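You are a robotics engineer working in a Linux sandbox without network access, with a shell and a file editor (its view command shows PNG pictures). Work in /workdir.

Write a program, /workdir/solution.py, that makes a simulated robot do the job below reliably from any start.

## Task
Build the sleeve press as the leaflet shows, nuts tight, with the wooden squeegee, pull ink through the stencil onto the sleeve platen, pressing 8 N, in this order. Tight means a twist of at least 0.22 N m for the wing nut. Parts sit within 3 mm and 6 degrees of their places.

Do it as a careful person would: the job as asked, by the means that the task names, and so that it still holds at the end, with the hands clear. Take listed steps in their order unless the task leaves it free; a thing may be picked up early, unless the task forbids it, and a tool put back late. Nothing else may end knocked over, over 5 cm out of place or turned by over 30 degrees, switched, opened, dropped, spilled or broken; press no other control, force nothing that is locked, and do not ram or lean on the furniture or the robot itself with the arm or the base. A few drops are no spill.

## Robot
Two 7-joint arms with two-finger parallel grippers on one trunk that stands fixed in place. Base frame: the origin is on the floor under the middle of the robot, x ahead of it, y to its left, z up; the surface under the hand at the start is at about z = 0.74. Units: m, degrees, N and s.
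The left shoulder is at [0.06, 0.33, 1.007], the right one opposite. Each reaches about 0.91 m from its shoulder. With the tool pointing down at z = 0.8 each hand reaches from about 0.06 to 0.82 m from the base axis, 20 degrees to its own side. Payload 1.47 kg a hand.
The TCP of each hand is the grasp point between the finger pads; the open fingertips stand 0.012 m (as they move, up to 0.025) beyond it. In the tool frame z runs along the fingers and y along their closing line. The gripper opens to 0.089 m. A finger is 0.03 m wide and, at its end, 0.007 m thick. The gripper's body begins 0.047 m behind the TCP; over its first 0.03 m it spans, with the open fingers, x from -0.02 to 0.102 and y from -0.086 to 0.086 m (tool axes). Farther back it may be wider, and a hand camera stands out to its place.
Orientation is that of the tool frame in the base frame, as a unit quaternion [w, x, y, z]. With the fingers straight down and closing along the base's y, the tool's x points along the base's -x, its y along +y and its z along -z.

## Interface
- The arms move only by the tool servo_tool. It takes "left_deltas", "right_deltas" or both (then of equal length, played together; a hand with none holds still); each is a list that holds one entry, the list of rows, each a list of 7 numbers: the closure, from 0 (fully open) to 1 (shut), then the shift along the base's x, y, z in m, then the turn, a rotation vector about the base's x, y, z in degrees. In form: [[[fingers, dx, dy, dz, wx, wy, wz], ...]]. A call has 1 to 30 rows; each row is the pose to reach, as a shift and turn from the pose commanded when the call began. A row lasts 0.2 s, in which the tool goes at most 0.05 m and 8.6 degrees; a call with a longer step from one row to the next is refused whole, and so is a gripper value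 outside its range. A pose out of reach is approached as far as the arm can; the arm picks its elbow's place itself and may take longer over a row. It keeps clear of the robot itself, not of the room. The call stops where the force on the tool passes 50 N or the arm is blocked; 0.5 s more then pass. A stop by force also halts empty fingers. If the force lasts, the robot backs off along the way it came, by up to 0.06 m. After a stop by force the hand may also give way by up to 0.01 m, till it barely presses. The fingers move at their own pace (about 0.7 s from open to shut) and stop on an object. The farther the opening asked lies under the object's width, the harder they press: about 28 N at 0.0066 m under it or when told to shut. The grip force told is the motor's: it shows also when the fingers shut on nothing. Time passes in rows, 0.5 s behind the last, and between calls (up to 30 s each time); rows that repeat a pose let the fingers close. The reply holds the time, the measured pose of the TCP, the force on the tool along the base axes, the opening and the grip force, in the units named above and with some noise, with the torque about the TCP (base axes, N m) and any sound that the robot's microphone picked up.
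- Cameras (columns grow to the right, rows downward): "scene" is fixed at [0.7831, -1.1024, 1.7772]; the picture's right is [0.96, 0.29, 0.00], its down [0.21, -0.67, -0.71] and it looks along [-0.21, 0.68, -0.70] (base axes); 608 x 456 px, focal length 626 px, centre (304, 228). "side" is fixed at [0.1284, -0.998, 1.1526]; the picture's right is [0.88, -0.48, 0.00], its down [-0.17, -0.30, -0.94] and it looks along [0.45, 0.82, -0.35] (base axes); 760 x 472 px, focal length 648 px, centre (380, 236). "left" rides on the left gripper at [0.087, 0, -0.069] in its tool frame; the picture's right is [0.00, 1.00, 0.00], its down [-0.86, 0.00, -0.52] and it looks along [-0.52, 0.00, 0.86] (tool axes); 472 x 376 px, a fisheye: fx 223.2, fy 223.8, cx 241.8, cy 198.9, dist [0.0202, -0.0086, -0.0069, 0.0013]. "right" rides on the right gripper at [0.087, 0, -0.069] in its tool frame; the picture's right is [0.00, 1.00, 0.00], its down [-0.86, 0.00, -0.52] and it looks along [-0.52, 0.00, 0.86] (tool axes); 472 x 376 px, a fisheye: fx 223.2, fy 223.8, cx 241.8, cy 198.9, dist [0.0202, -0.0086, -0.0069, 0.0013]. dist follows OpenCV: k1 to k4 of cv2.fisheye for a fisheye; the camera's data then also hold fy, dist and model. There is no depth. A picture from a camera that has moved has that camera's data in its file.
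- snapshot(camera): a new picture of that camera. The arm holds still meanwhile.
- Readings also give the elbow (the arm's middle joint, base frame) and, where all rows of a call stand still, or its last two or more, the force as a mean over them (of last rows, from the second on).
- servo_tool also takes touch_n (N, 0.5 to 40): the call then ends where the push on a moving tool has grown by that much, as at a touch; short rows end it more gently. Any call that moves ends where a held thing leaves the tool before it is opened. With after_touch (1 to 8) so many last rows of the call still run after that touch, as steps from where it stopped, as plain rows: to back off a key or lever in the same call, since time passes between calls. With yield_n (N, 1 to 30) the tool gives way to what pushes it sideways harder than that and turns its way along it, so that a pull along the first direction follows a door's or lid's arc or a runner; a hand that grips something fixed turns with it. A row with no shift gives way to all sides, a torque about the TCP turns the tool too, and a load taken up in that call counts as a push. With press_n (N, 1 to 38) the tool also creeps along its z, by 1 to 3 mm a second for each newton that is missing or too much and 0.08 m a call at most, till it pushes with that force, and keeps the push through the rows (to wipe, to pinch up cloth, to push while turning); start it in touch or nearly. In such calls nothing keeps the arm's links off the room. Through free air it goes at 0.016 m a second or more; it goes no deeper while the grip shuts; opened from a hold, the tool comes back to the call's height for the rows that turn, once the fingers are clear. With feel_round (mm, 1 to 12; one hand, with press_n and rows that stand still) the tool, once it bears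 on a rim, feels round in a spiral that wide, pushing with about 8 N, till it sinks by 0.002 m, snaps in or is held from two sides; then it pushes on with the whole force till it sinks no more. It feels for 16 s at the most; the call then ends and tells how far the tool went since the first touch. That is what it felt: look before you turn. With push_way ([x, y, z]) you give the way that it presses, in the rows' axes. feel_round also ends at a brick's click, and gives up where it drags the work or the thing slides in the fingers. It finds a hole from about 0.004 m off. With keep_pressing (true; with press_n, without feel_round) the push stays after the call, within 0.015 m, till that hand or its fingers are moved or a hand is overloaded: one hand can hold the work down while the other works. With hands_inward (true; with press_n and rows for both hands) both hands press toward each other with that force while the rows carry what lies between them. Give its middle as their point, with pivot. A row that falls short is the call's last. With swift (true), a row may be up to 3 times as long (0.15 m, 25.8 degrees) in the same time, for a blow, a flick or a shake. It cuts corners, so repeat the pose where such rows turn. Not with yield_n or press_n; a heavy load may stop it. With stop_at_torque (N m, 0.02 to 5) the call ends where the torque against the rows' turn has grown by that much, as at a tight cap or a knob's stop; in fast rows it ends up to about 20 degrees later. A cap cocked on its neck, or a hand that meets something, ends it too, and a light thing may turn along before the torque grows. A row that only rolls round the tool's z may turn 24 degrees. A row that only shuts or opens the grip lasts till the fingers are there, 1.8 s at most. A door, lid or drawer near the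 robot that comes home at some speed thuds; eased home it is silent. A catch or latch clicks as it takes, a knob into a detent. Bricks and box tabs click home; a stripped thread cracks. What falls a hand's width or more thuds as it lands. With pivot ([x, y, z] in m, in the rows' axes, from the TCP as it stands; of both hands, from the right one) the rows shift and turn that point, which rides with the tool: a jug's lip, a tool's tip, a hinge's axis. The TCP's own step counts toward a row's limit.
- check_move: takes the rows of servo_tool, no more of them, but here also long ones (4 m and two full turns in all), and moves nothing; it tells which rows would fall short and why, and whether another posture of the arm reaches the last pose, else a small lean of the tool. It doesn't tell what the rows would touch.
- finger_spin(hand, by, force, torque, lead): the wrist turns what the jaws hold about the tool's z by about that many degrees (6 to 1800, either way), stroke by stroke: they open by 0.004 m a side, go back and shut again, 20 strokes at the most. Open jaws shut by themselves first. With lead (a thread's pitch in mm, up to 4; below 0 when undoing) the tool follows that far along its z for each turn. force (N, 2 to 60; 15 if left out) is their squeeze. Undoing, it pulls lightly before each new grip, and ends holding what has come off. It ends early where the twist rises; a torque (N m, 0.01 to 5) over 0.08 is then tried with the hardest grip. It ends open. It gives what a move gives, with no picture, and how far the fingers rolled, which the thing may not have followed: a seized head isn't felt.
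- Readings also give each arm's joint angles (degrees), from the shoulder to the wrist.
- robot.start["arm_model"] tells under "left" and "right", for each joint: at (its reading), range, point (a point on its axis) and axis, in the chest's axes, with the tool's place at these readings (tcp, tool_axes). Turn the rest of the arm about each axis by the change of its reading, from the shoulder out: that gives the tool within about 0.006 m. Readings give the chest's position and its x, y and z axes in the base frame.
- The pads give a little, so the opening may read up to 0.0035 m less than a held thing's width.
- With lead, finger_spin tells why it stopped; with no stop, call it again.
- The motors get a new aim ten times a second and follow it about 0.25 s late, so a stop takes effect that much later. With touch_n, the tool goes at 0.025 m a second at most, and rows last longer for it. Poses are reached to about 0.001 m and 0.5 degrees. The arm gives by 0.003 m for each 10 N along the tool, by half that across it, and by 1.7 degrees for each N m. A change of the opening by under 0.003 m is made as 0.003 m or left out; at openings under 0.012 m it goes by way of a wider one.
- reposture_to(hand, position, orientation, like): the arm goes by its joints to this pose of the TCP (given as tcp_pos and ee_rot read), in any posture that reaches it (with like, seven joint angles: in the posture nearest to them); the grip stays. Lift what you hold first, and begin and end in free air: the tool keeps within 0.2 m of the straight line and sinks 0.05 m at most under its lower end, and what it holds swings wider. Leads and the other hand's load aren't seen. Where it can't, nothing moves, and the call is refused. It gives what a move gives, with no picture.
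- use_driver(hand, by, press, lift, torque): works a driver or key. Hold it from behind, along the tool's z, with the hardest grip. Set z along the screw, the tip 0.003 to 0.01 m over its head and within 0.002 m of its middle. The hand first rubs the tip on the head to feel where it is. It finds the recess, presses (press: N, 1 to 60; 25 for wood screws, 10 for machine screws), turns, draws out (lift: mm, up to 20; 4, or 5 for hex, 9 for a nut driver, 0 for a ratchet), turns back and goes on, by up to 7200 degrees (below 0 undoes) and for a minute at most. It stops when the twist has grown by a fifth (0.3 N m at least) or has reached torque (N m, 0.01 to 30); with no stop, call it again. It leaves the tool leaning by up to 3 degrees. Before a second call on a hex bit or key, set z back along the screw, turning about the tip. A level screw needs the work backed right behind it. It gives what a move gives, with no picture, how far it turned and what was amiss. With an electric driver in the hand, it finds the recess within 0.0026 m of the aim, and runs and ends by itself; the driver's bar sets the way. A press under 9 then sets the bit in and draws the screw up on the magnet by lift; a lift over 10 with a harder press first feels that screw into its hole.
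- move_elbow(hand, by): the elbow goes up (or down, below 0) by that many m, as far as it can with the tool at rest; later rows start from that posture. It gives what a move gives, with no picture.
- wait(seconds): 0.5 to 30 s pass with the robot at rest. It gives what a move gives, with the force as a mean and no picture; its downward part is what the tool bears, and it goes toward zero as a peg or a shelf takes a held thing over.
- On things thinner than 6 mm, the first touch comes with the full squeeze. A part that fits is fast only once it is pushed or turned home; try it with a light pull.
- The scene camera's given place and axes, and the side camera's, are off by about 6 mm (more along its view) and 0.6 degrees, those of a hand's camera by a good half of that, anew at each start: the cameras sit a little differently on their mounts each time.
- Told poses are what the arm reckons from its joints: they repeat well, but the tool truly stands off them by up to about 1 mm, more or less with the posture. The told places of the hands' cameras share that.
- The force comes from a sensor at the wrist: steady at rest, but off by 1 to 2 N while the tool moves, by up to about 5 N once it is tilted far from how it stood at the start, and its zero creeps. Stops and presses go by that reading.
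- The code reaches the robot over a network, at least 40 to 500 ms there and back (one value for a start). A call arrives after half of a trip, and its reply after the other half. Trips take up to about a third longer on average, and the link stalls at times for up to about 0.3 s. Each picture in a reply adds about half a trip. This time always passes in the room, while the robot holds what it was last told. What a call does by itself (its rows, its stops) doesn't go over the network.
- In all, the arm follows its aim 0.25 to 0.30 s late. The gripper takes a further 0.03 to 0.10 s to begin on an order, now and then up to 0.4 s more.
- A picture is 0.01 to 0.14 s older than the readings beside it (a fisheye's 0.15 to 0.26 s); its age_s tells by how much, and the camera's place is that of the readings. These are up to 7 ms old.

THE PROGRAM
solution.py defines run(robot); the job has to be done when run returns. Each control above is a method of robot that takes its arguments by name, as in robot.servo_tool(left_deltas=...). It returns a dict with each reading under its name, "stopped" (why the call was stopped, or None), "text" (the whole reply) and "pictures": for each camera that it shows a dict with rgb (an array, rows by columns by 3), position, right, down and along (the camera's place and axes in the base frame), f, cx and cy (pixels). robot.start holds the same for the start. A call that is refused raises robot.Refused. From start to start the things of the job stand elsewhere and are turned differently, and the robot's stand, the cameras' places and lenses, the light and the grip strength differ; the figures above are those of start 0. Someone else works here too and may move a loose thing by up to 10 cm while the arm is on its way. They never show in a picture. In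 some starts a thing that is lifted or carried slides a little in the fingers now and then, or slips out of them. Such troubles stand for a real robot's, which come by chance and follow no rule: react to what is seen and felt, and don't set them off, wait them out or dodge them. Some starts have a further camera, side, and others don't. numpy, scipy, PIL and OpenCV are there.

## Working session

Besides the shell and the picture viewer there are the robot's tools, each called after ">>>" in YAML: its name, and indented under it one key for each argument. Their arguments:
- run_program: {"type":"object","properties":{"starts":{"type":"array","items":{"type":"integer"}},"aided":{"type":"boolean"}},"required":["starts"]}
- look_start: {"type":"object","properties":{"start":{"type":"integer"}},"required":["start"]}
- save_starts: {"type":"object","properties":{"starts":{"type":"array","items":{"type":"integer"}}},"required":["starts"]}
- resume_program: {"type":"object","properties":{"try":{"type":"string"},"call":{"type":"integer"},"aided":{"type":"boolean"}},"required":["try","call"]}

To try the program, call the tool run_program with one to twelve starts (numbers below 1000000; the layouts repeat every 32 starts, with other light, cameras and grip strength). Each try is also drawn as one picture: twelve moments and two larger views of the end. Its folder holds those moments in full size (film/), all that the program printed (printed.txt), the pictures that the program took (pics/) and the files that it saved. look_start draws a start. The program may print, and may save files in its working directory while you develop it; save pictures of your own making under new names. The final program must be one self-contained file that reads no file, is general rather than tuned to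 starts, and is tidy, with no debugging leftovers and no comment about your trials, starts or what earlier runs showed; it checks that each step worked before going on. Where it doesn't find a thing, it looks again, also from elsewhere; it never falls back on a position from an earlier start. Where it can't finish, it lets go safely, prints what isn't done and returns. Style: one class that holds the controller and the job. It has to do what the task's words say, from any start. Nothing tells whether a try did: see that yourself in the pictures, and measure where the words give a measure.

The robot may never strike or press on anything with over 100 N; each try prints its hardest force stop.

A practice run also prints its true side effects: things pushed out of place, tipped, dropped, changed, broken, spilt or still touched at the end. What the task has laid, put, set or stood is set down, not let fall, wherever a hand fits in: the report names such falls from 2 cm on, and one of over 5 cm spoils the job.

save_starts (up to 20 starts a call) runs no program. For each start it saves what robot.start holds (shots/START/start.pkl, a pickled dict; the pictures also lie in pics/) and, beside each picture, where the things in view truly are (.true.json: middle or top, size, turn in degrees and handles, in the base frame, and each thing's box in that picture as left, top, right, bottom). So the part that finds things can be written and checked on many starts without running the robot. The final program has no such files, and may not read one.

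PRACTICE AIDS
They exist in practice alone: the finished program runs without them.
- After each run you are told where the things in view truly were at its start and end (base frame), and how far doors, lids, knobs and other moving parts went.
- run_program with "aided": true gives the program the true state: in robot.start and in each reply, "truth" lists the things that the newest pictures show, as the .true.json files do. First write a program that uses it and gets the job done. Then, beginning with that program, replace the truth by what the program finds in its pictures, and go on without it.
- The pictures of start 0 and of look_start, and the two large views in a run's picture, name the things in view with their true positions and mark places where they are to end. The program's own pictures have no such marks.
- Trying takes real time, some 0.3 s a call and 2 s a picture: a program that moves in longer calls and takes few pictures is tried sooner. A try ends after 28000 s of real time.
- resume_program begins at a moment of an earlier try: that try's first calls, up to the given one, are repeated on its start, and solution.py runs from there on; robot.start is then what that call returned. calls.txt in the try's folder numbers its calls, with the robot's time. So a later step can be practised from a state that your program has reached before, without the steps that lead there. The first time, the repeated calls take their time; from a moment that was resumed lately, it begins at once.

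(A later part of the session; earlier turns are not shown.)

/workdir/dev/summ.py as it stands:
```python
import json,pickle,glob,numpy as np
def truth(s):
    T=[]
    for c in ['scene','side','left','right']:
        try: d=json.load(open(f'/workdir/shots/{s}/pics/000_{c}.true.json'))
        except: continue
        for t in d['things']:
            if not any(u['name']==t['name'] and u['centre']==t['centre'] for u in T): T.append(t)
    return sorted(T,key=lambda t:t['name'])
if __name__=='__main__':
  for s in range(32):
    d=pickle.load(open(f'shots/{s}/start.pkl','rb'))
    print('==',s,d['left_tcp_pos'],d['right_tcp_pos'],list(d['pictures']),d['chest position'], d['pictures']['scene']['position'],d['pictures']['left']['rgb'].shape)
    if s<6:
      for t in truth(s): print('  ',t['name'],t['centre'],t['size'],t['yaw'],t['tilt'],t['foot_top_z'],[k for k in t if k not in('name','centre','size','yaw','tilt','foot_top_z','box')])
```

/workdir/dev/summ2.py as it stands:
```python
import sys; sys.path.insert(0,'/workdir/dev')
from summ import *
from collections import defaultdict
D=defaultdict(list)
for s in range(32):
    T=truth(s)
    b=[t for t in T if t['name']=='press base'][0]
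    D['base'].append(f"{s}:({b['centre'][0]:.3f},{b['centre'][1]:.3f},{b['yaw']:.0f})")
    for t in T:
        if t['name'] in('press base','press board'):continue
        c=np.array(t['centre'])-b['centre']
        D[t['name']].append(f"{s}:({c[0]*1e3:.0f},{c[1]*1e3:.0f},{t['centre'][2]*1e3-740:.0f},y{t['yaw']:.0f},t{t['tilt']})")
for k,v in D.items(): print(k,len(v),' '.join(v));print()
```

```bash
cd /workdir; sed -i "s/y{t\['yaw'\]:.0f},t{t\['tilt'\]}/y{t.get('yaw',999):.0f},t{t.get('tilt')}/" dev/summ2.py; python3 dev/summ2.py
```

```text
base 32 0:(0.521,-0.090,-90) 1:(0.571,0.010,-90) 2:(0.421,0.060,-90) 3:(0.471,0.060,-90) 4:(0.521,0.060,-90) 5:(0.571,-0.040,-90) 6:(0.521,0.060,-90) 7:(0.571,0.060,-90) 8:(0.571,0.010,-90) 9:(0.521,0.060,-90) 10:(0.621,-0.040,-90) 11:(0.471,0.060,-90) 12:(0.521,-0.040,-90) 13:(0.571,0.110,-90) 14:(0.571,0.110,-90) 15:(0.521,0.060,-90) 16:(0.521,0.110,-90) 17:(0.621,-0.090,-90) 18:(0.421,0.060,-90) 19:(0.621,0.010,-90) 20:(0.471,-0.090,-90) 21:(0.571,0.060,-90) 22:(0.571,0.010,-90) 23:(0.571,0.060,-90) 24:(0.571,0.010,-90) 25:(0.571,0.060,-90) 26:(0.571,0.010,-90) 27:(0.421,-0.090,-90) 28:(0.621,0.010,-90) 29:(0.421,0.060,-90) 30:(0.521,0.010,-90) 31:(0.471,0.060,-90)

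platen riser 32 0:(0,-297,21,y-90,t0) 1:(0,-297,21,y-90,t0) 2:(0,-297,21,y-90,t0) 3:(16,-370,21,y0,t0) 4:(-18,-285,21,y-70,t0) 5:(0,-297,21,y-90,t0) 6:(-18,-293,21,y-90,t0) 7:(-112,-341,21,y-116,t0) 8:(-148,-369,21,y173,t0) 9:(-32,-307,21,y-110,t0) 10:(-153,-303,21,y-26,t0) 11:(31,-320,21,y88,t0) 12:(0,-297,21,y-90,t0) 13:(0,-297,21,y-90,t0) 14:(-59,-318,21,y-10,t0) 15:(-22,-415,21,y-149,t0) 16:(-18,-368,21,y150,t0) 17:(0,-297,21,y-90,t0) 18:(-87,-457,19,y-103,t20) 19:(0,-297,21,y-90,t0) 20:(-86,-402,21,y7,t0) 21:(-51,-419,21,y-83,t0) 22:(-175,-360,18,y-166,t18) 23:(0,-297,21,y-90,t0) 24:(-140,-314,21,y0,t0) 25:(-18,-329,21,y139,t0) 26:(0,-297,21,y-90,t0) 27:(-7,-241,21,y94,t0) 28:(-53,-237,21,y111,t0) 29:(-71,-382,21,y22,t0) 30:(0,-297,21,y-90,t0) 31:(-33,-444,21,y101,t0)

rail spacer 64 0:(-133,-205,21,y10,t0) 0:(-141,-309,21,y-22,t0) 1:(-93,-287,21,y-113,t0) 1:(-194,-367,9,y99,t90) 2:(-9,-369,21,y129,t0) 2:(-73,-436,21,y-163,t0) 3:(-154,-360,21,y-170,t0) 3:(-31,-378,21,y162,t0) 4:(-196,-25,9,y101,t90) 4:(-126,-323,21,y85,t0) 5:(19,-380,21,y124,t0) 5:(-162,-290,21,y-76,t0) 6:(-196,-62,9,y-87,t90) 6:(-148,-429,21,y151,t0) 7:(-21,-428,21,y-176,t0) 7:(-163,-117,21,y-86,t0) 8:(-72,-436,21,y-132,t0) 8:(-53,-344,21,y-163,t0) 9:(-146,-387,21,y94,t0) 9:(-115,-190,21,y-76,t0) 10:(-140,-194,21,y65,t0) 10:(-185,7,9,y86,t90) 11:(199,-366,9,y86,t90) 11:(-157,-64,21,y89,t0) 12:(-55,-424,21,y90,t0) 12:(-90,-360,21,y157,t0) 13:(-161,-146,21,y5,t0) 13:(190,-388,9,y104,t90) 14:(16,-378,21,y126,t0) 14:(-116,-315,21,y-179,t0) 15:(-160,-231,21,y-114,t0) 15:(-106,-355,21,y95,t0) 16:(-49,-198,21,y-100,t0) 16:(58,-305,21,y58,t0) 17:(-93,-341,21,y-115,t0) 17:(-145,-360,21,y6,t0) 18:(-137,-350,21,y168,t0) 18:(-163,-24,21,y75,t0) 19:(-83,-317,21,y-86,t0) 19:(-136,-366,21,y146,t0) 20:(53,-291,21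,y165,t0) 20:(-155,-320,21,y-78,t0) 21:(26,-308,21,y-141,t0) 21:(-162,-79,21,y-76,t0) 22:(-183,-271,9,y-90,t90) 22:(10,-379,21,y65,t0) 23:(-189,-189,9,y87,t90) 23:(-136,-365,21,y166,t0) 24:(10,-472,9,y179,t90) 24:(-88,-427,21,y-22,t0) 25:(-120,-188,21,y39,t0) 25:(-23,-419,21,y153,t0) 26:(-76,-442,21,y110,t0) 26:(-120,-444,21,y-95,t0) 27:(-148,-197,21,y-152,t0) 27:(-175,-267,9,y-90,t90) 28:(-195,-118,9,y79,t90) 28:(-188,-172,9,y-99,t90) 29:(-150,-201,21,y71,t0) 29:(4,-431,21,y-8,t0) 30:(-156,-328,21,y133,t0) 30:(22,-358,21,y-41,t0) 31:(-124,-252,21,y75,t0) 31:(-9,-348,21,y30,t0)

rail washer 64 0:(60,-365,22,y-90,t0) 0:(60,-421,22,y-90,t0) 1:(60,-365,22,y-90,t0) 1:(60,-421,22,y-90,t0) 2:(60,-365,22,y-90,t0) 2:(60,-421,22,y-90,t0) 3:(60,-365,22,y-90,t0) 3:(60,-421,22,y-90,t0) 4:(60,-365,22,y-90,t0) 4:(60,-421,22,y-90,t0) 5:(60,-365,22,y-90,t0) 5:(60,-421,22,y-90,t0) 6:(60,-365,22,y-90,t0) 6:(60,-421,22,y-90,t0) 7:(60,-365,22,y-90,t0) 7:(60,-421,22,y-90,t0) 8:(60,-365,22,y-90,t0) 8:(60,-421,22,y-90,t0) 9:(60,-365,22,y-90,t0) 9:(60,-421,22,y-90,t0) 10:(60,-365,22,y-90,t0) 10:(60,-421,22,y-90,t0) 11:(60,-365,22,y-90,t0) 11:(60,-421,22,y-90,t0) 12:(60,-365,22,y-90,t0) 12:(60,-421,22,y-90,t0) 13:(60,-365,22,y-90,t0) 13:(60,-421,22,y-90,t0) 14:(60,-365,22,y-90,t0) 14:(60,-421,22,y-90,t0) 15:(60,-365,22,y-90,t0) 15:(60,-421,22,y-90,t0) 16:(60,-365,22,y-90,t0) 16:(60,-421,22,y-90,t0) 17:(60,-365,22,y-90,t0) 17:(60,-421,22,y-90,t0) 18:(60,-365,22,y-90,t0) 18:(60,-421,22,y-90,t0) 19:(60,-365,22,y-90,t0) 19:(60,-421,22,y-90,t0) 20:(60,-365,22,y-90,t0) 20:(60,-421,22,y-90,t0) 21:(60,-365,22,y-90,t0) 21:(60,-421,22,y-90,t0) 22:(60,-365,22,y-90,t0) 22:(60,-421,22,y-90,t0) 23:(60,-365,22,y-90,t0) 23:(60,-421,22,y-90,t0) 24:(60,-365,22,y-90,t0) 24:(60,-421,22,y-90,t0) 25:(60,-365,22,y-90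,t0) 25:(60,-421,22,y-90,t0) 26:(60,-365,22,y-90,t0) 26:(60,-421,22,y-90,t0) 27:(60,-365,22,y-90,t0) 27:(60,-421,22,y-90,t0) 28:(60,-365,22,y-90,t0) 28:(60,-421,22,y-90,t0) 29:(60,-365,22,y-90,t0) 29:(60,-421,22,y-90,t0) 30:(60,-365,22,y-90,t0) 30:(60,-421,22,y-90,t0) 31:(60,-365,22,y-90,t0) 31:(60,-421,22,y-90,t0)

register fork 32 0:(-140,386,20,y-54,t90) 1:(-154,385,20,y101,t90) 2:(-123,311,20,y-170,t90) 3:(-122,302,20,y-73,t90) 4:(-143,455,17,y-64,t91) 5:(-168,277,18,y-165,t103) 6:(-175,412,17,y-47,t105) 7:(-178,263,8,y-91,t90) 8:(-139,198,20,y-90,t90) 9:(-121,333,20,y-143,t90) 10:(-164,420,18,y174,t103) 11:(-30,173,20,y18,t90) 12:(-144,346,20,y-96,t90) 13:(-186,434,11,y87,t0) 14:(-110,302,20,y-127,t90) 15:(-130,387,20,y-171,t90) 16:(-156,343,20,y20,t90) 17:(-149,338,20,y-123,t90) 18:(-191,128,11,y75,t0) 19:(-41,207,20,y-73,t90) 20:(-151,428,20,y-66,t90) 21:(-136,390,20,y160,t90) 22:(-120,316,20,y-21,t90) 23:(-3,216,20,y-111,t90) 24:(-164,447,17,y-15,t90) 25:(-182,369,8,y92,t90) 26:(-155,357,20,y-99,t90) 27:(-164,312,18,y165,t100) 28:(-108,415,20,y137,t90) 29:(-98,347,20,y-70,t90) 30:(-46,175,20,y-20,t90) 31:(-58,244,20,y177,t90)

register rail 32 0:(224,-309,19,y-22,t4) 1:(125,-305,22,y-90,t0) 2:(125,-305,22,y-90,t0) 3:(125,-305,22,y-90,t0) 4:(125,-305,22,y-90,t0) 5:(125,-305,22,y-90,t0) 6:(125,-305,22,y-90,t0) 7:(125,-305,22,y-90,t0) 8:(187,-279,21,y3,t5) 9:(125,-305,22,y-90,t0) 10:(125,-305,22,y-90,t0) 11:(125,-305,22,y-90,t0) 12:(125,-305,22,y-90,t0) 13:(125,-305,22,y-90,t0) 14:(125,-305,22,y-90,t0) 15:(219,-294,19,y-172,t4) 16:(125,-305,22,y-90,t0) 17:(125,-305,22,y-90,t0) 18:(125,-305,22,y-90,t0) 19:(224,-302,19,y160,t4) 20:(125,-305,22,y-90,t0) 21:(125,-305,22,y-90,t0) 22:(190,-276,21,y4,t5) 23:(215,-316,19,y-2,t4) 24:(125,-305,22,y-90,t0) 25:(125,-305,22,y-90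,t0) 26:(125,-305,22,y-90,t0) 27:(219,-321,19,y149,t4) 28:(125,-305,22,y-90,t0) 29:(210,-326,19,y-145,t4) 30:(125,-305,22,y-90,t0) 31:(125,-305,22,y-90,t0)

screen pad 64 0:(-166,42,27,y102,t90) 0:(-149,242,27,y-39,t90) 1:(-159,-97,27,y-41,t90) 1:(-46,188,27,y-39,t90) 2:(-189,388,15,y174,t90) 2:(-121,516,15,y-99,t90) 3:(-136,180,27,y169,t90) 3:(-103,430,27,y-122,t90) 4:(-150,277,27,y89,t90) 4:(-166,358,27,y125,t92) 5:(-144,173,27,y-19,t90) 5:(-166,397,27,y-64,t92) 6:(-101,440,27,y-131,t90) 6:(-126,295,27,y75,t90) 7:(-160,-70,27,y5,t90) 7:(-118,314,27,y-55,t90) 8:(-163,278,27,y-170,t90) 8:(-94,385,27,y-116,t90) 9:(-162,-19,27,y-166,t90) 9:(-17,182,27,y147,t90) 10:(-17,182,27,y0,t90) 10:(-114,241,27,y-89,t90) 11:(-165,333,27,y-107,t90) 11:(-43,240,27,y145,t90) 12:(-164,137,27,y18,t90) 12:(-61,218,27,y68,t90) 13:(-11,207,27,y-147,t90) 13:(-106,210,27,y-23,t90) 14:(-108,367,27,y117,t90) 14:(-56,197,27,y145,t90) 15:(-178,122,22,y-164,t67) 15:(-163,432,27,y-52,t90) 16:(-113,443,27,y15,t90) 16:(-165,274,27,y-53,t90) 17:(-105,248,27,y-63,t90) 17:(-43,229,27,y41,t90) 18:(-16,248,27,y-55,t90) 18:(-121,327,27,y-123,t90) 19:(-112,363,27,y-68,t90) 19:(-166,397,27,y176,t90) 20:(-129,274,27,y-4,t90) 20:(-72,228,27,y80,t90) 21:(-78,189,27,y-83,t90) 21:(-53,244,27,y-171,t90) 22:(-144,385,27,y-2,t90) 22:(-194,280,21,y162,t0) 23:(-107,357,27,y-63,t90) 23:(-162,284,27,y97,t90) 24:(-200,-60,15,y-148,t90) 24:(-187,283,21,y160,t0) 25:(-124,175,27,y17,t90) 25:(-42,214,27,y-55,t90) 26:(-52,251,27,y-14,t90) 26:(-142,297,27,y-138,t90) 27:(-109,432,27,y-107,t90) 27:(-141,175,27,y78,t90) 28:(-163,189,27,y-38,t90) 28:(-99,316,27,y-21,t90) 29:(-13,220,27,y8,t90) 29:(-66,238,27,y-2,t90) 30:(-167,-66,27,y-169,t90) 30:(-164,422,27,y177,t90) 31:(-180,389,15,y-176,t90) 31:(-69,169,27,y73,t90)

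sleeve platen 32 0:(0,-208,18,y-90,t0) 1:(0,-208,18,y-90,t0) 2:(8,-222,18,y82,t0) 3:(0,-208,18,y-90,t0) 4:(0,-208,18,y-90,t0) 5:(0,-208,18,y-90,t0) 6:(0,-208,18,y-90,t0) 7:(0,-208,18,y-90,t0) 8:(-73,-213,18,y88,t0) 9:(0,-208,18,y-90,t0) 10:(0,-208,18,y-90,t0) 11:(0,-208,18,y-90,t0) 12:(0,-208,18,y-90,t0) 13:(0,-208,18,y-90,t0) 14:(0,-208,18,y-90,t0) 15:(0,-208,18,y-90,t0) 16:(-174,21,15,y0,t20) 17:(0,-208,18,y-90,t0) 18:(-33,-255,18,y-22,t0) 19:(-121,-208,18,y90,t0) 20:(0,-208,18,y-90,t0) 21:(0,-208,18,y-90,t0) 22:(12,-235,18,y174,t0) 23:(0,-208,18,y-90,t0) 24:(0,-208,18,y-90,t0) 25:(0,-208,18,y-90,t0) 26:(-35,-224,18,y90,t0) 27:(-154,-427,18,y7,t0) 28:(-64,-507,12,y121,t6) 29:(0,-208,18,y-90,t0) 30:(0,-208,18,y-90,t0) 31:(0,-208,18,y-90,t0)

sleeve screen 32 0:(44,355,29,y-90,t0) 1:(44,355,29,y-90,t0) 2:(44,355,29,y-90,t0) 3:(44,355,29,y-90,t0) 4:(44,355,29,y-90,t0) 5:(44,355,29,y-90,t0) 6:(44,355,29,y-90,t0) 7:(44,355,29,y-90,t0) 8:(44,355,29,y-90,t0) 9:(44,355,29,y-90,t0) 10:(44,355,29,y-90,t0) 11:(44,355,29,y-90,t0) 12:(44,355,29,y-90,t0) 13:(44,355,29,y-90,t0) 14:(44,355,29,y-90,t0) 15:(44,355,29,y-90,t0) 16:(44,355,29,y-90,t0) 17:(44,355,29,y-90,t0) 18:(44,355,29,y-90,t0) 19:(44,355,29,y-90,t0) 20:(44,355,29,y-90,t0) 21:(44,355,29,y-90,t0) 22:(44,355,29,y-90,t0) 23:(44,355,29,y-90,t0) 24:(44,355,29,y-90,t0) 25:(44,355,29,y-90,t0) 26:(44,355,29,y-90,t0) 27:(44,355,29,y-90,t0) 28:(44,355,29,y-90,t0) 29:(44,355,29,y-90,t0) 30:(44,355,29,y-90,t0) 31:(44,355,29,y-90,t0)

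wing nut 64 0:(8,-432,20,y-140,t90) 0:(-134,-392,20,y144,t90) 1:(-170,-166,10,y68,t73) 1:(-117,-435,20,y32,t90) 2:(-14,-426,20,y-42,t90) 2:(-161,-220,20,y-127,t90) 3:(-174,-146,9,y128,t81) 3:(-89,-340,20,y-74,t90) 4:(-137,-390,20,y-28,t90) 4:(-33,-461,9,y136,t82) 5:(-161,-349,20,y139,t90) 5:(-79,-447,20,y150,t90) 6:(-160,-265,20,y164,t90) 6:(1,-444,20,y-97,t90) 7:(7,-353,20,y-179,t90) 7:(-162,-231,20,y-2,t90) 8:(-1,-323,20,y-50,t90) 8:(45,-179,20,y154,t90) 9:(-102,-402,20,y111,t90) 9:(-134,-326,20,y29,t90) 10:(-157,-403,20,y-35,t90) 10:(4,-319,20,y-72,t90) 11:(-54,-393,20,y85,t90) 11:(-92,-359,20,y105,t90) 12:(-23,-338,20,y10,t90) 12:(-150,-368,20,y-157,t90) 13:(-46,-344,20,y-18,t90) 13:(-44,-408,20,y59,t90) 14:(-130,-428,20,y28,t90) 14:(-174,-299,10,y3,t89) 15:(96,-434,20,y90,t90) 15:(133,-366,20,y121,t90) 16:(-160,-231,20,y-24,t90) 16:(-100,-425,20,y-19,t90) 17:(-66,-417,20,y156,t90) 17:(-169,-431,12,y69,t62) 18:(-136,-299,20,y66,t90) 18:(-55,-379,20,y99,t90) 19:(-170,-439,10,y57,t76) 19:(-42,-462,9,y-31,t138) 20:(-84,-306,20,y-91,t90) 20:(-158,-443,20,y158,t90) 21:(-158,-426,18,y45,t119) 21:(-32,-362,20,y-161,t90) 22:(-59,-218,20,y-179,t90) 22:(-60,-291,20,y-145,t90) 23:(-43,-444,20,y0,t90) 23:(-120,-457,9,y-139,t78) 24:(-160,-409,20,y-73,t90) 24:(8,-293,20,y36,t90) 25:(-142,-333,20,y161,t90) 25:(-97,-428,20,y-102,t90) 26:(-5,-447,20,y24,t90) 26:(-24,-386,20,y-15,t90) 27:(3,-437,20,y140,t90) 27:(51,-191,20,y18,t90) 28:(59,-206,20,y-64,t90) 28:(-32,-389,20,y-2,t90) 29:(-146,-457,10,y130,t77) 29:(-85,-278,20,y-55,t90) 30:(-130,-442,18,y126,t119) 30:(-59,-418,20,y131,t90) 31:(-48,-293,20,y5,t90) 31:(-138,-357,20,y-114,t90)

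wooden squeegee 32 0:(-44,229,49,y23,t0) 1:(-164,295,49,y85,t0) 2:(-90,193,49,y46,t0) 3:(-22,211,49,y142,t0) 4:(-79,216,49,y-95,t0) 5:(-35,185,49,y148,t0) 6:(-80,218,49,y169,t0) 7:(-10,198,49,y87,t0) 8:(40,210,49,y-90,t0) 9:(-158,229,49,y-140,t0) 10:(40,210,49,y-90,t0) 11:(-161,189,49,y-53,t0) 12:(-150,427,49,y-16,t0) 13:(40,210,49,y-90,t0) 14:(40,210,49,y-90,t0) 15:(40,210,49,y-90,t0) 16:(-37,222,49,y-20,t0) 17:(19,169,49,y-2,t0) 18:(-64,203,49,y98,t0) 19:(40,210,49,y-90,t0) 20:(40,210,49,y-90,t0) 21:(-9,185,49,y41,t0) 22:(40,210,49,y-90,t0) 23:(-131,447,49,y-20,t0) 24:(-14,211,49,y53,t0) 25:(40,210,49,y-90,t0) 26:(-49,457,37,y-1,t0) 27:(-37,217,49,y24,t0) 28:(-47,231,49,y-80,t0) 29:(-161,192,49,y-155,t0) 30:(-152,180,49,y0,t0) 31:(-145,335,49,y-8,t0)

red t-shirt 1 7:(39,-697,26,y999,tNone)

press leaflet 1 29:(303,-9,133,y-93,t0)
```

```bash
cd /workdir; cat > dev/lib0.py <<'E'
import numpy as np, cv2, os, pickle
from scipy.spatial.transform import Rotation as Rot
DOWN=np.array([[-1.,0,0],[0,1,0],[0,0,-1]])
def rz(a): return Rot.from_euler('z',a,degrees=True).as_matrix()
def ry(a): return Rot.from_euler('y',a,degrees=True).as_matrix()
def rx(a): return Rot.from_euler('x',a,degrees=True).as_matrix()
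CAM=np.array([0.087,0,-0.069])
class R:
    def __init__(s,robot):
        s.robot=robot; s.r=dict(robot.start); s.g={'left':0.,'right':0.}; s.n=0
        for h in s.g: s.g[h]=0. if s.r[h+'_width']>0.085 else 1.
    def upd(s,r):
        s.r.update(r); return r
    def pose(s,h):
        w,x,y,z=s.r[h+'_ee_rot']
        return np.array(s.r[h+'_tcp_pos']),Rot.from_quat([x,y,z,w]).as_matrix()
    def go(s,h,p=None,Rm=None,g=None,step=0.04,astep=8,**kw):
        p0,R0=s.pose(h)
        p=p0 if p is None else np.array(p,float); Rm=R0 if Rm is None else Rm
        if g is not None: s.g[h]=g
        d=p-p0; w=Rot.from_matrix(Rm@R0.T).as_rotvec(degrees=True)
        n=max(1,int(np.ceil(max(np.linalg.norm(d)/step,np.linalg.norm(w)/astep))))
        while n>0:
            k=min(n,30)
            rows=[[s.g[h],*(d*(i+1)/n),*(w*(i+1)/n)] for i in range(k)]
            r=s.upd(s.robot.servo_tool(**{h+'_deltas':[rows]},**kw))
            d=d*(1-k/n); w=w*(1-k/n); n-=k
            if r['stopped']: print('STOP',r['stopped']); break
        return r
    def snap(s,c):
        r=s.upd(s.robot.snapshot(camera=c)); return r['pictures'][c]
    def camgo(s,h,cp,Rm):
        return s.go(h,np.array(cp)-Rm@CAM,Rm)
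E
cat > dev/e1.py <<'E'
def run(robot):
    print(os.getcwd(), os.listdir('.'), os.path.exists('/workdir/dev'))
    s=R(robot)
    print([m for m in dir(robot) if not m.startswith('_')])
    T={t['name']:t for t in robot.start['truth']} if isinstance(robot.start['truth'],list) else robot.start['truth']
    print(T)
    r=s.go('left',[0.4,0.35,1.05])
    print(r['text'], list(r['pictures']), r.keys())
    b=np.array(T['press base']['centre'])
    for dy in (0.0,):
        s.camgo('right',[b[0]+0.08,b[1]+dy,1.02],ry(-30)@DOWN); s.snap('right')
    for dz,dx in ((1.0,0.2),(0.94,0.16),(0.90,0.13)):
      for dy in (0.09,0.0,-0.09):
        r=s.camgo('right',[b[0]+dx,b[1]+dy,dz],ry(-30)@DOWN); s.snap('right')
        print(r['text'])
        if r['stopped']: return
E
cat dev/lib0.py dev/e1.py > solution.py; cat shots/29/pics/*.true.json | python3 -c "
import sys,re
t=sys.stdin.read()
print(re.findall(r'{\"name\": \"press leaflet[^}]*}',t))"
```

```text
['{"name": "press leaflet", "centre": [0.724, 0.051, 0.873], "size": [0.42, 0.193, 0.265], "yaw": -93.0, "tilt": 0, "foot_top_z": [0.74, 1.005], "box": [19, 217, 230, 383]}', '{"name": "press leaflet", "centre": [0.724, 0.051, 0.873], "size": [0.42, 0.193, 0.265], "yaw": -93.0, "tilt": 0, "foot_top_z": [0.74, 1.005], "box": [197, 189, 440, 352]}', '{"name": "press leaflet", "centre": [0.724, 0.051, 0.873], "size": [0.42, 0.193, 0.265], "yaw": -93.0, "tilt": 0, "foot_top_z": [0.74, 1.005], "box": [304, 46, 474, 241]}', '{"name": "press leaflet", "centre": [0.724, 0.051, 0.873], "size": [0.42, 0.193, 0.265], "yaw": -93.0, "tilt": 0, "foot_top_z": [0.74, 1.005], "box": [152, 0, 422, 134]}']
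```

```bash
cd /workdir; cat > dev/e1.py <<'E'
def run(robot):
    print(os.getcwd(), os.listdir('.'), os.path.exists('/workdir/dev'))
    s=R(robot)
    print([m for m in dir(robot) if not m.startswith('_')])
    T={t['name']:t for t in robot.start['truth']} if isinstance(robot.start['truth'],list) else robot.start['truth']
    print(T.keys())
    r=s.go('left',[0.35,0.4,1.08])
    print(r['text'], list(r['pictures']), r.keys())
    b=np.array(T['press base']['centre'])
    s.camgo('right',[b[0]+0.1,b[1],1.04],ry(-23)@DOWN); s.snap('right')
    for u in (0.74,0.47,0.2):
      for dy in (0.15,0.05,-0.05,-0.15)[::(1 if u!=0.47 else -1)]:
        r=s.camgo('right',[b[0]+0.207+0.193*u-0.15*.81,b[1]+dy-0.009,0.74+0.265*u+0.15*.59],ry(-23)@DOWN); s.snap('right')
        if r['stopped']: return
    print(r['text'])
E
cat dev/lib0.py dev/e1.py > solution.py
```

```text
(no output)
```

>>> run_program:
  starts: [27]
  aided: true

```text
start 27: the program ran to its end; ended at 28 s after 27 calls; force stops 0; side effects: none; picture: runs/003_start27/film.png
truly, at the start (base frame, m): rail spacer middle [0.273, -0.287, 0.761], turned -152.0 degrees; rail washer middle [0.481, -0.455, 0.762], turned -90.0 degrees; rail spacer middle [0.246, -0.357, 0.749], turned -90.0 degrees; rail washer middle [0.481, -0.511, 0.762], turned -90.0 degrees; register rail middle [0.64, -0.411, 0.759], turned 149.0 degrees; platen riser middle [0.414, -0.331, 0.761], turned 94.0 degrees; sleeve platen middle [0.267, -0.517, 0.758], turned 7.0 degrees; sleeve screen middle [0.465, 0.265, 0.769], turned -90.0 degrees; wing nut middle [0.424, -0.527, 0.76], turned 140.0 degrees; screen pad middle [0.312, 0.342, 0.767], turned -107.0 degrees; wing nut middle [0.472, -0.281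, 0.76], turned 18.0 degrees; screen pad middle [0.28, 0.085, 0.767], turned 78.0 degrees; register fork middle [0.257, 0.222, 0.758], turned 165.0 degrees; wooden squeegee middle [0.384, 0.127, 0.789], turned 24.0 degrees; press base middle [0.421, -0.09, 0.783], turned -90.0 degrees; press board middle [0.421, -0.09, 0.755], turned -90.0 degrees
truly, at the end (base frame, m): rail spacer middle [0.273, -0.287, 0.761], turned -152.0 degrees; rail washer middle [0.481, -0.455, 0.762], turned -90.0 degrees; rail spacer middle [0.246, -0.357, 0.749], turned -90.0 degrees; rail washer middle [0.481, -0.511, 0.762], turned -90.0 degrees; register rail middle [0.64, -0.411, 0.759], turned 149.0 degrees; platen riser middle [0.414, -0.331, 0.761], turned 94.0 degrees; sleeve platen middle [0.267, -0.517, 0.758], turned 7.0 degrees; sleeve screen middle [0.465, 0.265, 0.769], turned -90.0 degrees; wing nut middle [0.424, -0.527, 0.76], turned 140.0 degrees; screen pad middle [0.312, 0.342, 0.767], turned -107.0 degrees; wing nut middle [0.472, -0.281, 0.76], turned 18.0 degrees; screen pad middle [0.28, 0.085, 0.767], turned 78.0 degrees; register fork middle [0.257, 0.222, 0.758], turned 165.0 degrees; wooden squeegee middle [0.384, 0.127, 0.789], turned 24.0 degrees; press leaflet middle [0.751, -0.066, 0.873], turned -84.0 degrees; press base middle [0.421, -0.09, 0.783], turned -90.0 degrees
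/workdir/runs/003_start27 ['.link', 'solution.py', 'printed.txt', 'pics'] True
['Refused', 'start']
dict_keys(['rail spacer', 'rail washer', 'register rail', 'platen riser', 'sleeve platen', 'sleeve screen', 'wing nut', 'screen pad', 'register fork', 'wooden squeegee', 'press base', 'press board'])
time: 2.4
left_tcp_pos: [0.35, 0.3997, 1.0801]
left_ee_rot: [0.0, -0.002, 1.0, -0.002]
left_contact_force: [-0.1, -0.2, -0.1]
left_moment: [0.02, -0.03, 0.0]
left_width: 0.0888
left_grip_force: 0.0
left_joint angles: [36.0, -44.6, -32.1, 128.4, -21.7, 91.3, -168.5]
left_elbow: [-0.0638, 0.4549, 1.247]
right_tcp_pos: [0.4164, -0.3222, 1.0132]
right_ee_rot: [0.0, -0.001, 1.0, 0.0]
right_contact_force: [0.0, -0.3, 0.2]
right_moment: [0.04, 0.0, 0.01]
right_width: 0.0888
right_grip_force: 0.0
right_joint angles: [65.9, -41.1, -49.7, 130.3, -30.5, 80.7, -150.3]
right_elbow: [0.0279, -0.4989, 1.25]
left joints allow a turn about the tool's z of: [70.0, -360.0]
chest position: [-0.0001, -0.0, 1.007]
chest axes: [[1.0, 0.0, 0.0], [0.0, 1.0, 0.0001], [0.0, -0.0001, 1.0]] [] dict_keys(['stopped', 'text', 'time', 'left_tcp_pos', 'left_ee_rot', 'left_contact_force', 'left_moment', 'left_width', 'left_grip_force', 'left_joint angles', 'left_elbow', 'right_tcp_pos', 'right_ee_rot', 'right_contact_force', 'right_moment', 'right_width', 'right_grip_force', 'right_joint angles', 'right_elbow', "left joints allow a turn about the tool's z of", 'chest position', 'chest axes', 'truth', 'pictures'])
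time: 27.6
left_tcp_pos: [0.35, 0.3995, 1.0801]
left_ee_rot: [0.0, -0.002, 1.0, -0.001]
left_contact_force: [-0.1, 0.1, 0.0]
left_moment: [-0.01, -0.02, 0.0]
left_width: 0.0888
left_grip_force: 0.1
left_joint angles: [35.9, -44.5, -32.0, 128.4, -21.7, 91.3, -168.4]
left_elbow: [-0.0641, 0.4541, 1.2469]
right_tcp_pos: [0.6519, -0.2502, 0.8517]
right_ee_rot: [0.201, 0.0, 0.98, -0.002]
right_contact_force: [0.6, -0.2, -0.2]
right_moment: [-0.01, 0.07, -0.02]
right_width: 0.0888
right_grip_force: 0.1
right_joint angles: [14.2, 20.8, -6.4, 119.5, -4.7, 16.9, -167.0]
right_elbow: [0.2091, -0.2981, 1.263]
right joints allow a turn about the tool's z of: [360.0, -50.0]
chest position: [-0.0001, -0.0, 1.007]
chest axes: [[1.0, -0.0001, 0.0], [0.0001, 1.0, 0.0001], [0.0, -0.0001, 1.0]]
```

```bash
cd /workdir; ls runs/003_start27 runs/003_start27/pics | head -80; cat runs/003_start27/calls.txt | head; python3 -c "
import cv2,numpy as np,glob
fs=sorted(glob.glob('runs/003_start27/pics/*right.png'))
print(fs)
ims=[cv2.imread(f)[::-1,::-1] for f in fs[-12:]]
cv2.imwrite('view/a.png',np.vstack([np.hstack(ims[i*4:i*4+4][::(1 if i!=1 else -1)]) for i in range(3)]))
"
```

```text
runs/003_start27:
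calls.txt
film
film.png
pics
printed.txt
solution.py

runs/003_start27/pics:
000_left.json
000_left.png
000_right.json
000_right.png
000_scene.json
000_scene.png
000_side.json
000_side.png
003_right.json
003_right.png
006_right.json
006_right.png
008_right.json
008_right.png
010_right.json
010_right.png
013_right.json
013_right.png
015_right.json
015_right.png
017_right.json
017_right.png
020_right.json
020_right.png
022_right.json
022_right.png
024_right.json
024_right.png
026_right.json
026_right.png
029_right.json
029_right.png
031_right.json
031_right.png
1 2.4 s servo_tool
2 4.8 s servo_tool
3 5.0 s snapshot
4 7.0 s servo_tool
5 7.2 s snapshot
6 9.3 s servo_tool
7 9.4 s snapshot
8 11.5 s servo_tool
9 11.6 s snapshot
10 13.1 s servo_tool
['runs/003_start27/pics/000_right.png', 'runs/003_start27/pics/003_right.png', 'runs/003_start27/pics/006_right.png', 'runs/003_start27/pics/008_right.png', 'runs/003_start27/pics/010_right.png', 'runs/003_start27/pics/013_right.png', 'runs/003_start27/pics/015_right.png', 'runs/003_start27/pics/017_right.png', 'runs/003_start27/pics/020_right.png', 'runs/003_start27/pics/022_right.png', 'runs/003_start27/pics/024_right.png', 'runs/003_start27/pics/026_right.png', 'runs/003_start27/pics/029_right.png', 'runs/003_start27/pics/031_right.png']
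```

View /workdir/view/a.png

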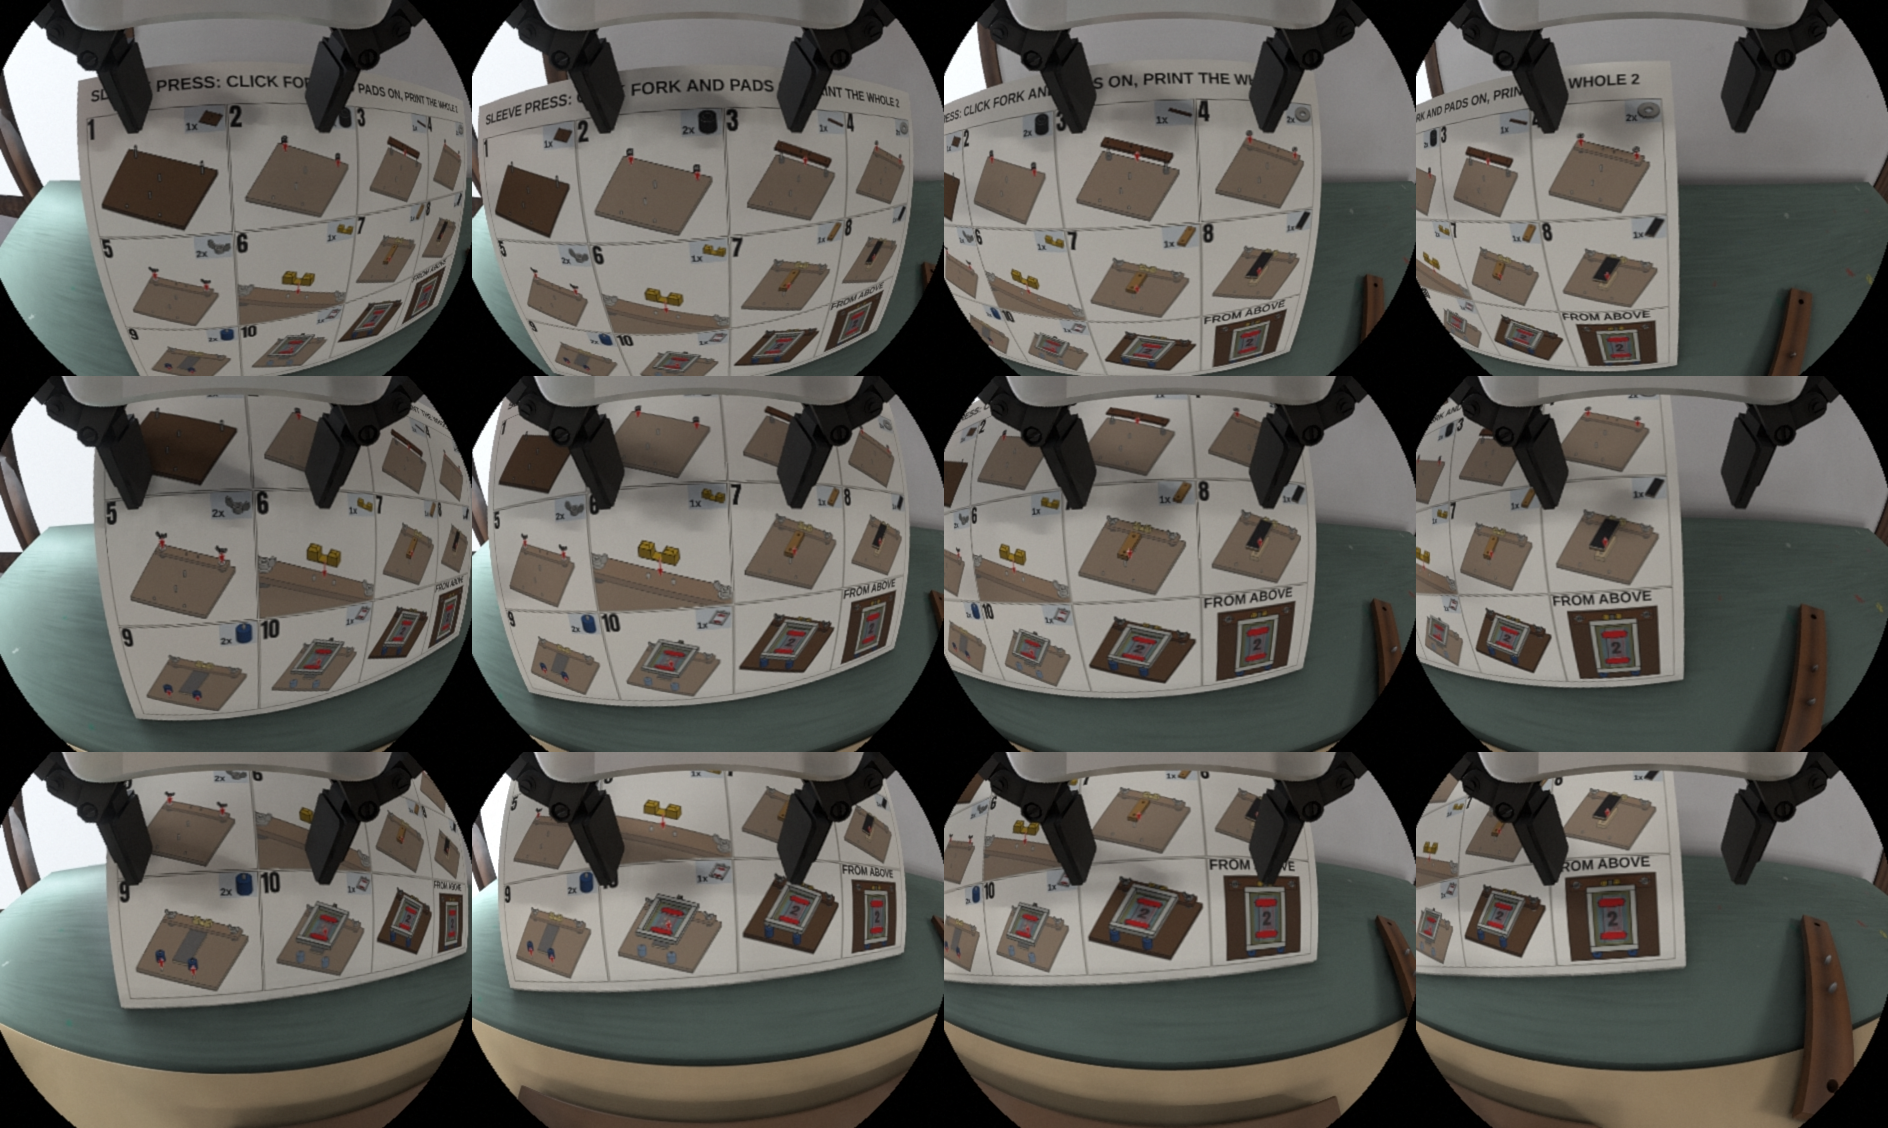

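```bash
cd /workdir; python3 -c "
import cv2,numpy as np,glob
a=cv2.imread('view/a.png')
def c(x,y,w=170,h=140): return cv2.resize(a[y:y+h,x:x+w],None,fx=3.6,fy=3.6,interpolation=cv2.INTER_CUBIC)
L=[c(80,105),c(1060,100),c(100,490),c(580,485),c(1065,480),c(1540,480),c(115,870),c(600,860),c(1550,845)]
o=np.vstack([np.hstack(L[i*3:i*3+3]) for i in range(3)])
o=(255*(o/200.).clip(0,1)**0.8).astype('uint8')
cv2.imwrite('view/b.png',o)
"
```

```text
(no output)
```

View /workdir/view/b.png

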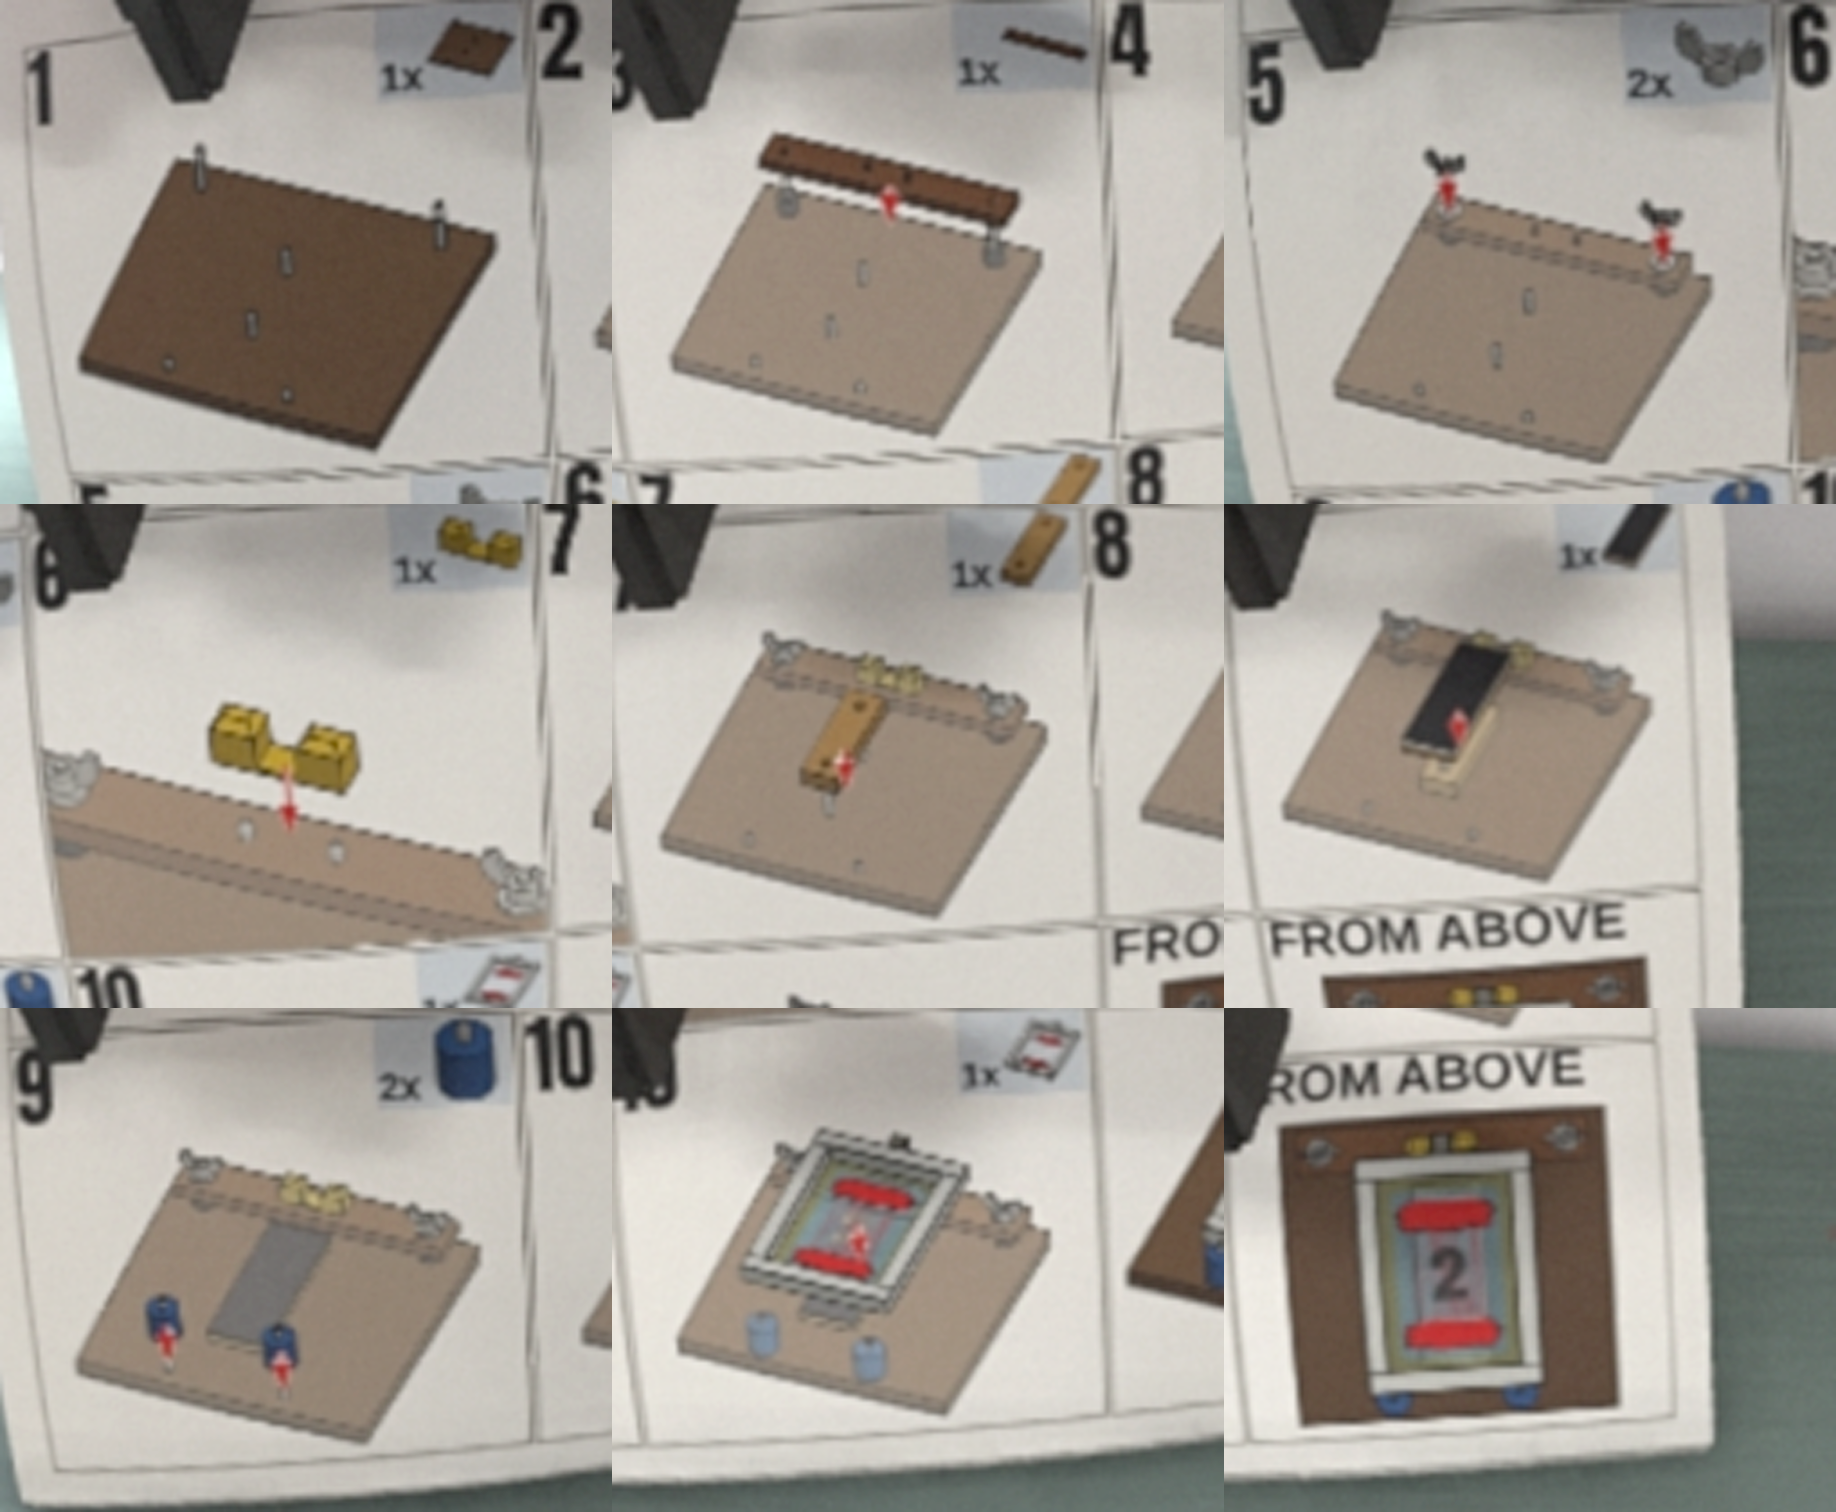

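>>> look_start:
  start: 27

```text
time: 0.0
left_tcp_pos: [0.3839, 0.0759, 1.1018]
left_ee_rot: [-0.001, -0.002, 1.0, -0.001]
left_contact_force: [0.0, 0.0, 0.0]
left_moment: [0.0, 0.0, 0.0]
left_width: 0.0888
left_grip_force: 0.1
left_joint angles: [39.8, -12.6, -1.5, 108.0, -0.2, 84.5, -141.5]
left_elbow: [0.0509, 0.3392, 1.3041]
right_tcp_pos: [0.4164, -0.322, 1.0133]
right_ee_rot: [0.0, -0.001, 1.0, 0.0]
right_contact_force: [0.0, 0.0, 0.0]
right_moment: [0.0, 0.0, 0.0]
right_width: 0.0888
right_grip_force: 0.1
right_joint angles: [65.9, -41.1, -49.6, 130.3, -30.5, 80.7, -150.3]
right_elbow: [0.0279, -0.4989, 1.25]
chest position: [-0.0001, 0.0001, 1.007]
chest axes: [[1.0, 0.0004, 0.0], [-0.0004, 1.0, 0.0], [0.0, 0.0, 1.0]]
pictures: runs/004_start27/pics/000_scene.png, runs/004_start27/pics/000_right.png, runs/004_start27/pics/000_left.png, runs/004_start27/pics/000_side.png
```

```bash
cd /workdir; cat > dev/e2.py <<'E'
def lookat(s,h,target,dist,elev,az):
    # camera looks at target from given elevation (90 = from above), heading az
    Rm=rz(az)@ry(-(90-elev-31.1))@DOWN
    along=Rm@np.array([-0.517,0,0.856])
    r=s.camgo(h,np.array(target)-along*dist,Rm)
    p=s.snap(h); return r
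def run(robot):
    s=R(robot)
    T=robot.start['truth']
    print(robot.start['left_tcp_pos'])
    b=np.array([t for t in T if t['name']=='press base'][0]['centre'])
    log=[]
    s.go('left',[0.35,0.45,1.05])
    for h,names in (('right',['rail spacer','rail washer','register rail','platen riser','sleeve platen','wing nut','BASE']),('left',['screen pad','register fork','wooden squeegee','sleeve screen','STAND'])):
        if h=='left': s.go('right',[0.35,-0.45,1.05],DOWN)
        for n in names:
            L=[np.array(t['centre']) for t in T if t['name']==n]
            if n=='BASE': L=[b+[0.105,-0.105,0],b+[0,0,0],b+[-0.11,-0.05,-0.01]]
            if n=='STAND': L=[b+[0.04,0.21,-0.02]]
            if n=='sleeve screen': L=[L[0],L[0]+[0.09,0,0],L[0]-[0.09,0,0]]
            for c in L:
                p0,_=s.pose(h); s.go(h,[p0[0],p0[1],max(p0[2],0.89)])
                for elev,dist in ((80,0.14),(55,0.16)):
                    if n in('wooden squeegee',) or 'screen' in n or n=='STAND': dist+=0.03
                    lookat(s,h,c,dist,elev,0)
                    print(n,c,s.pose(h)[0])
E
cat dev/lib0.py dev/e2.py > solution.py
```

```text
(no output)
```

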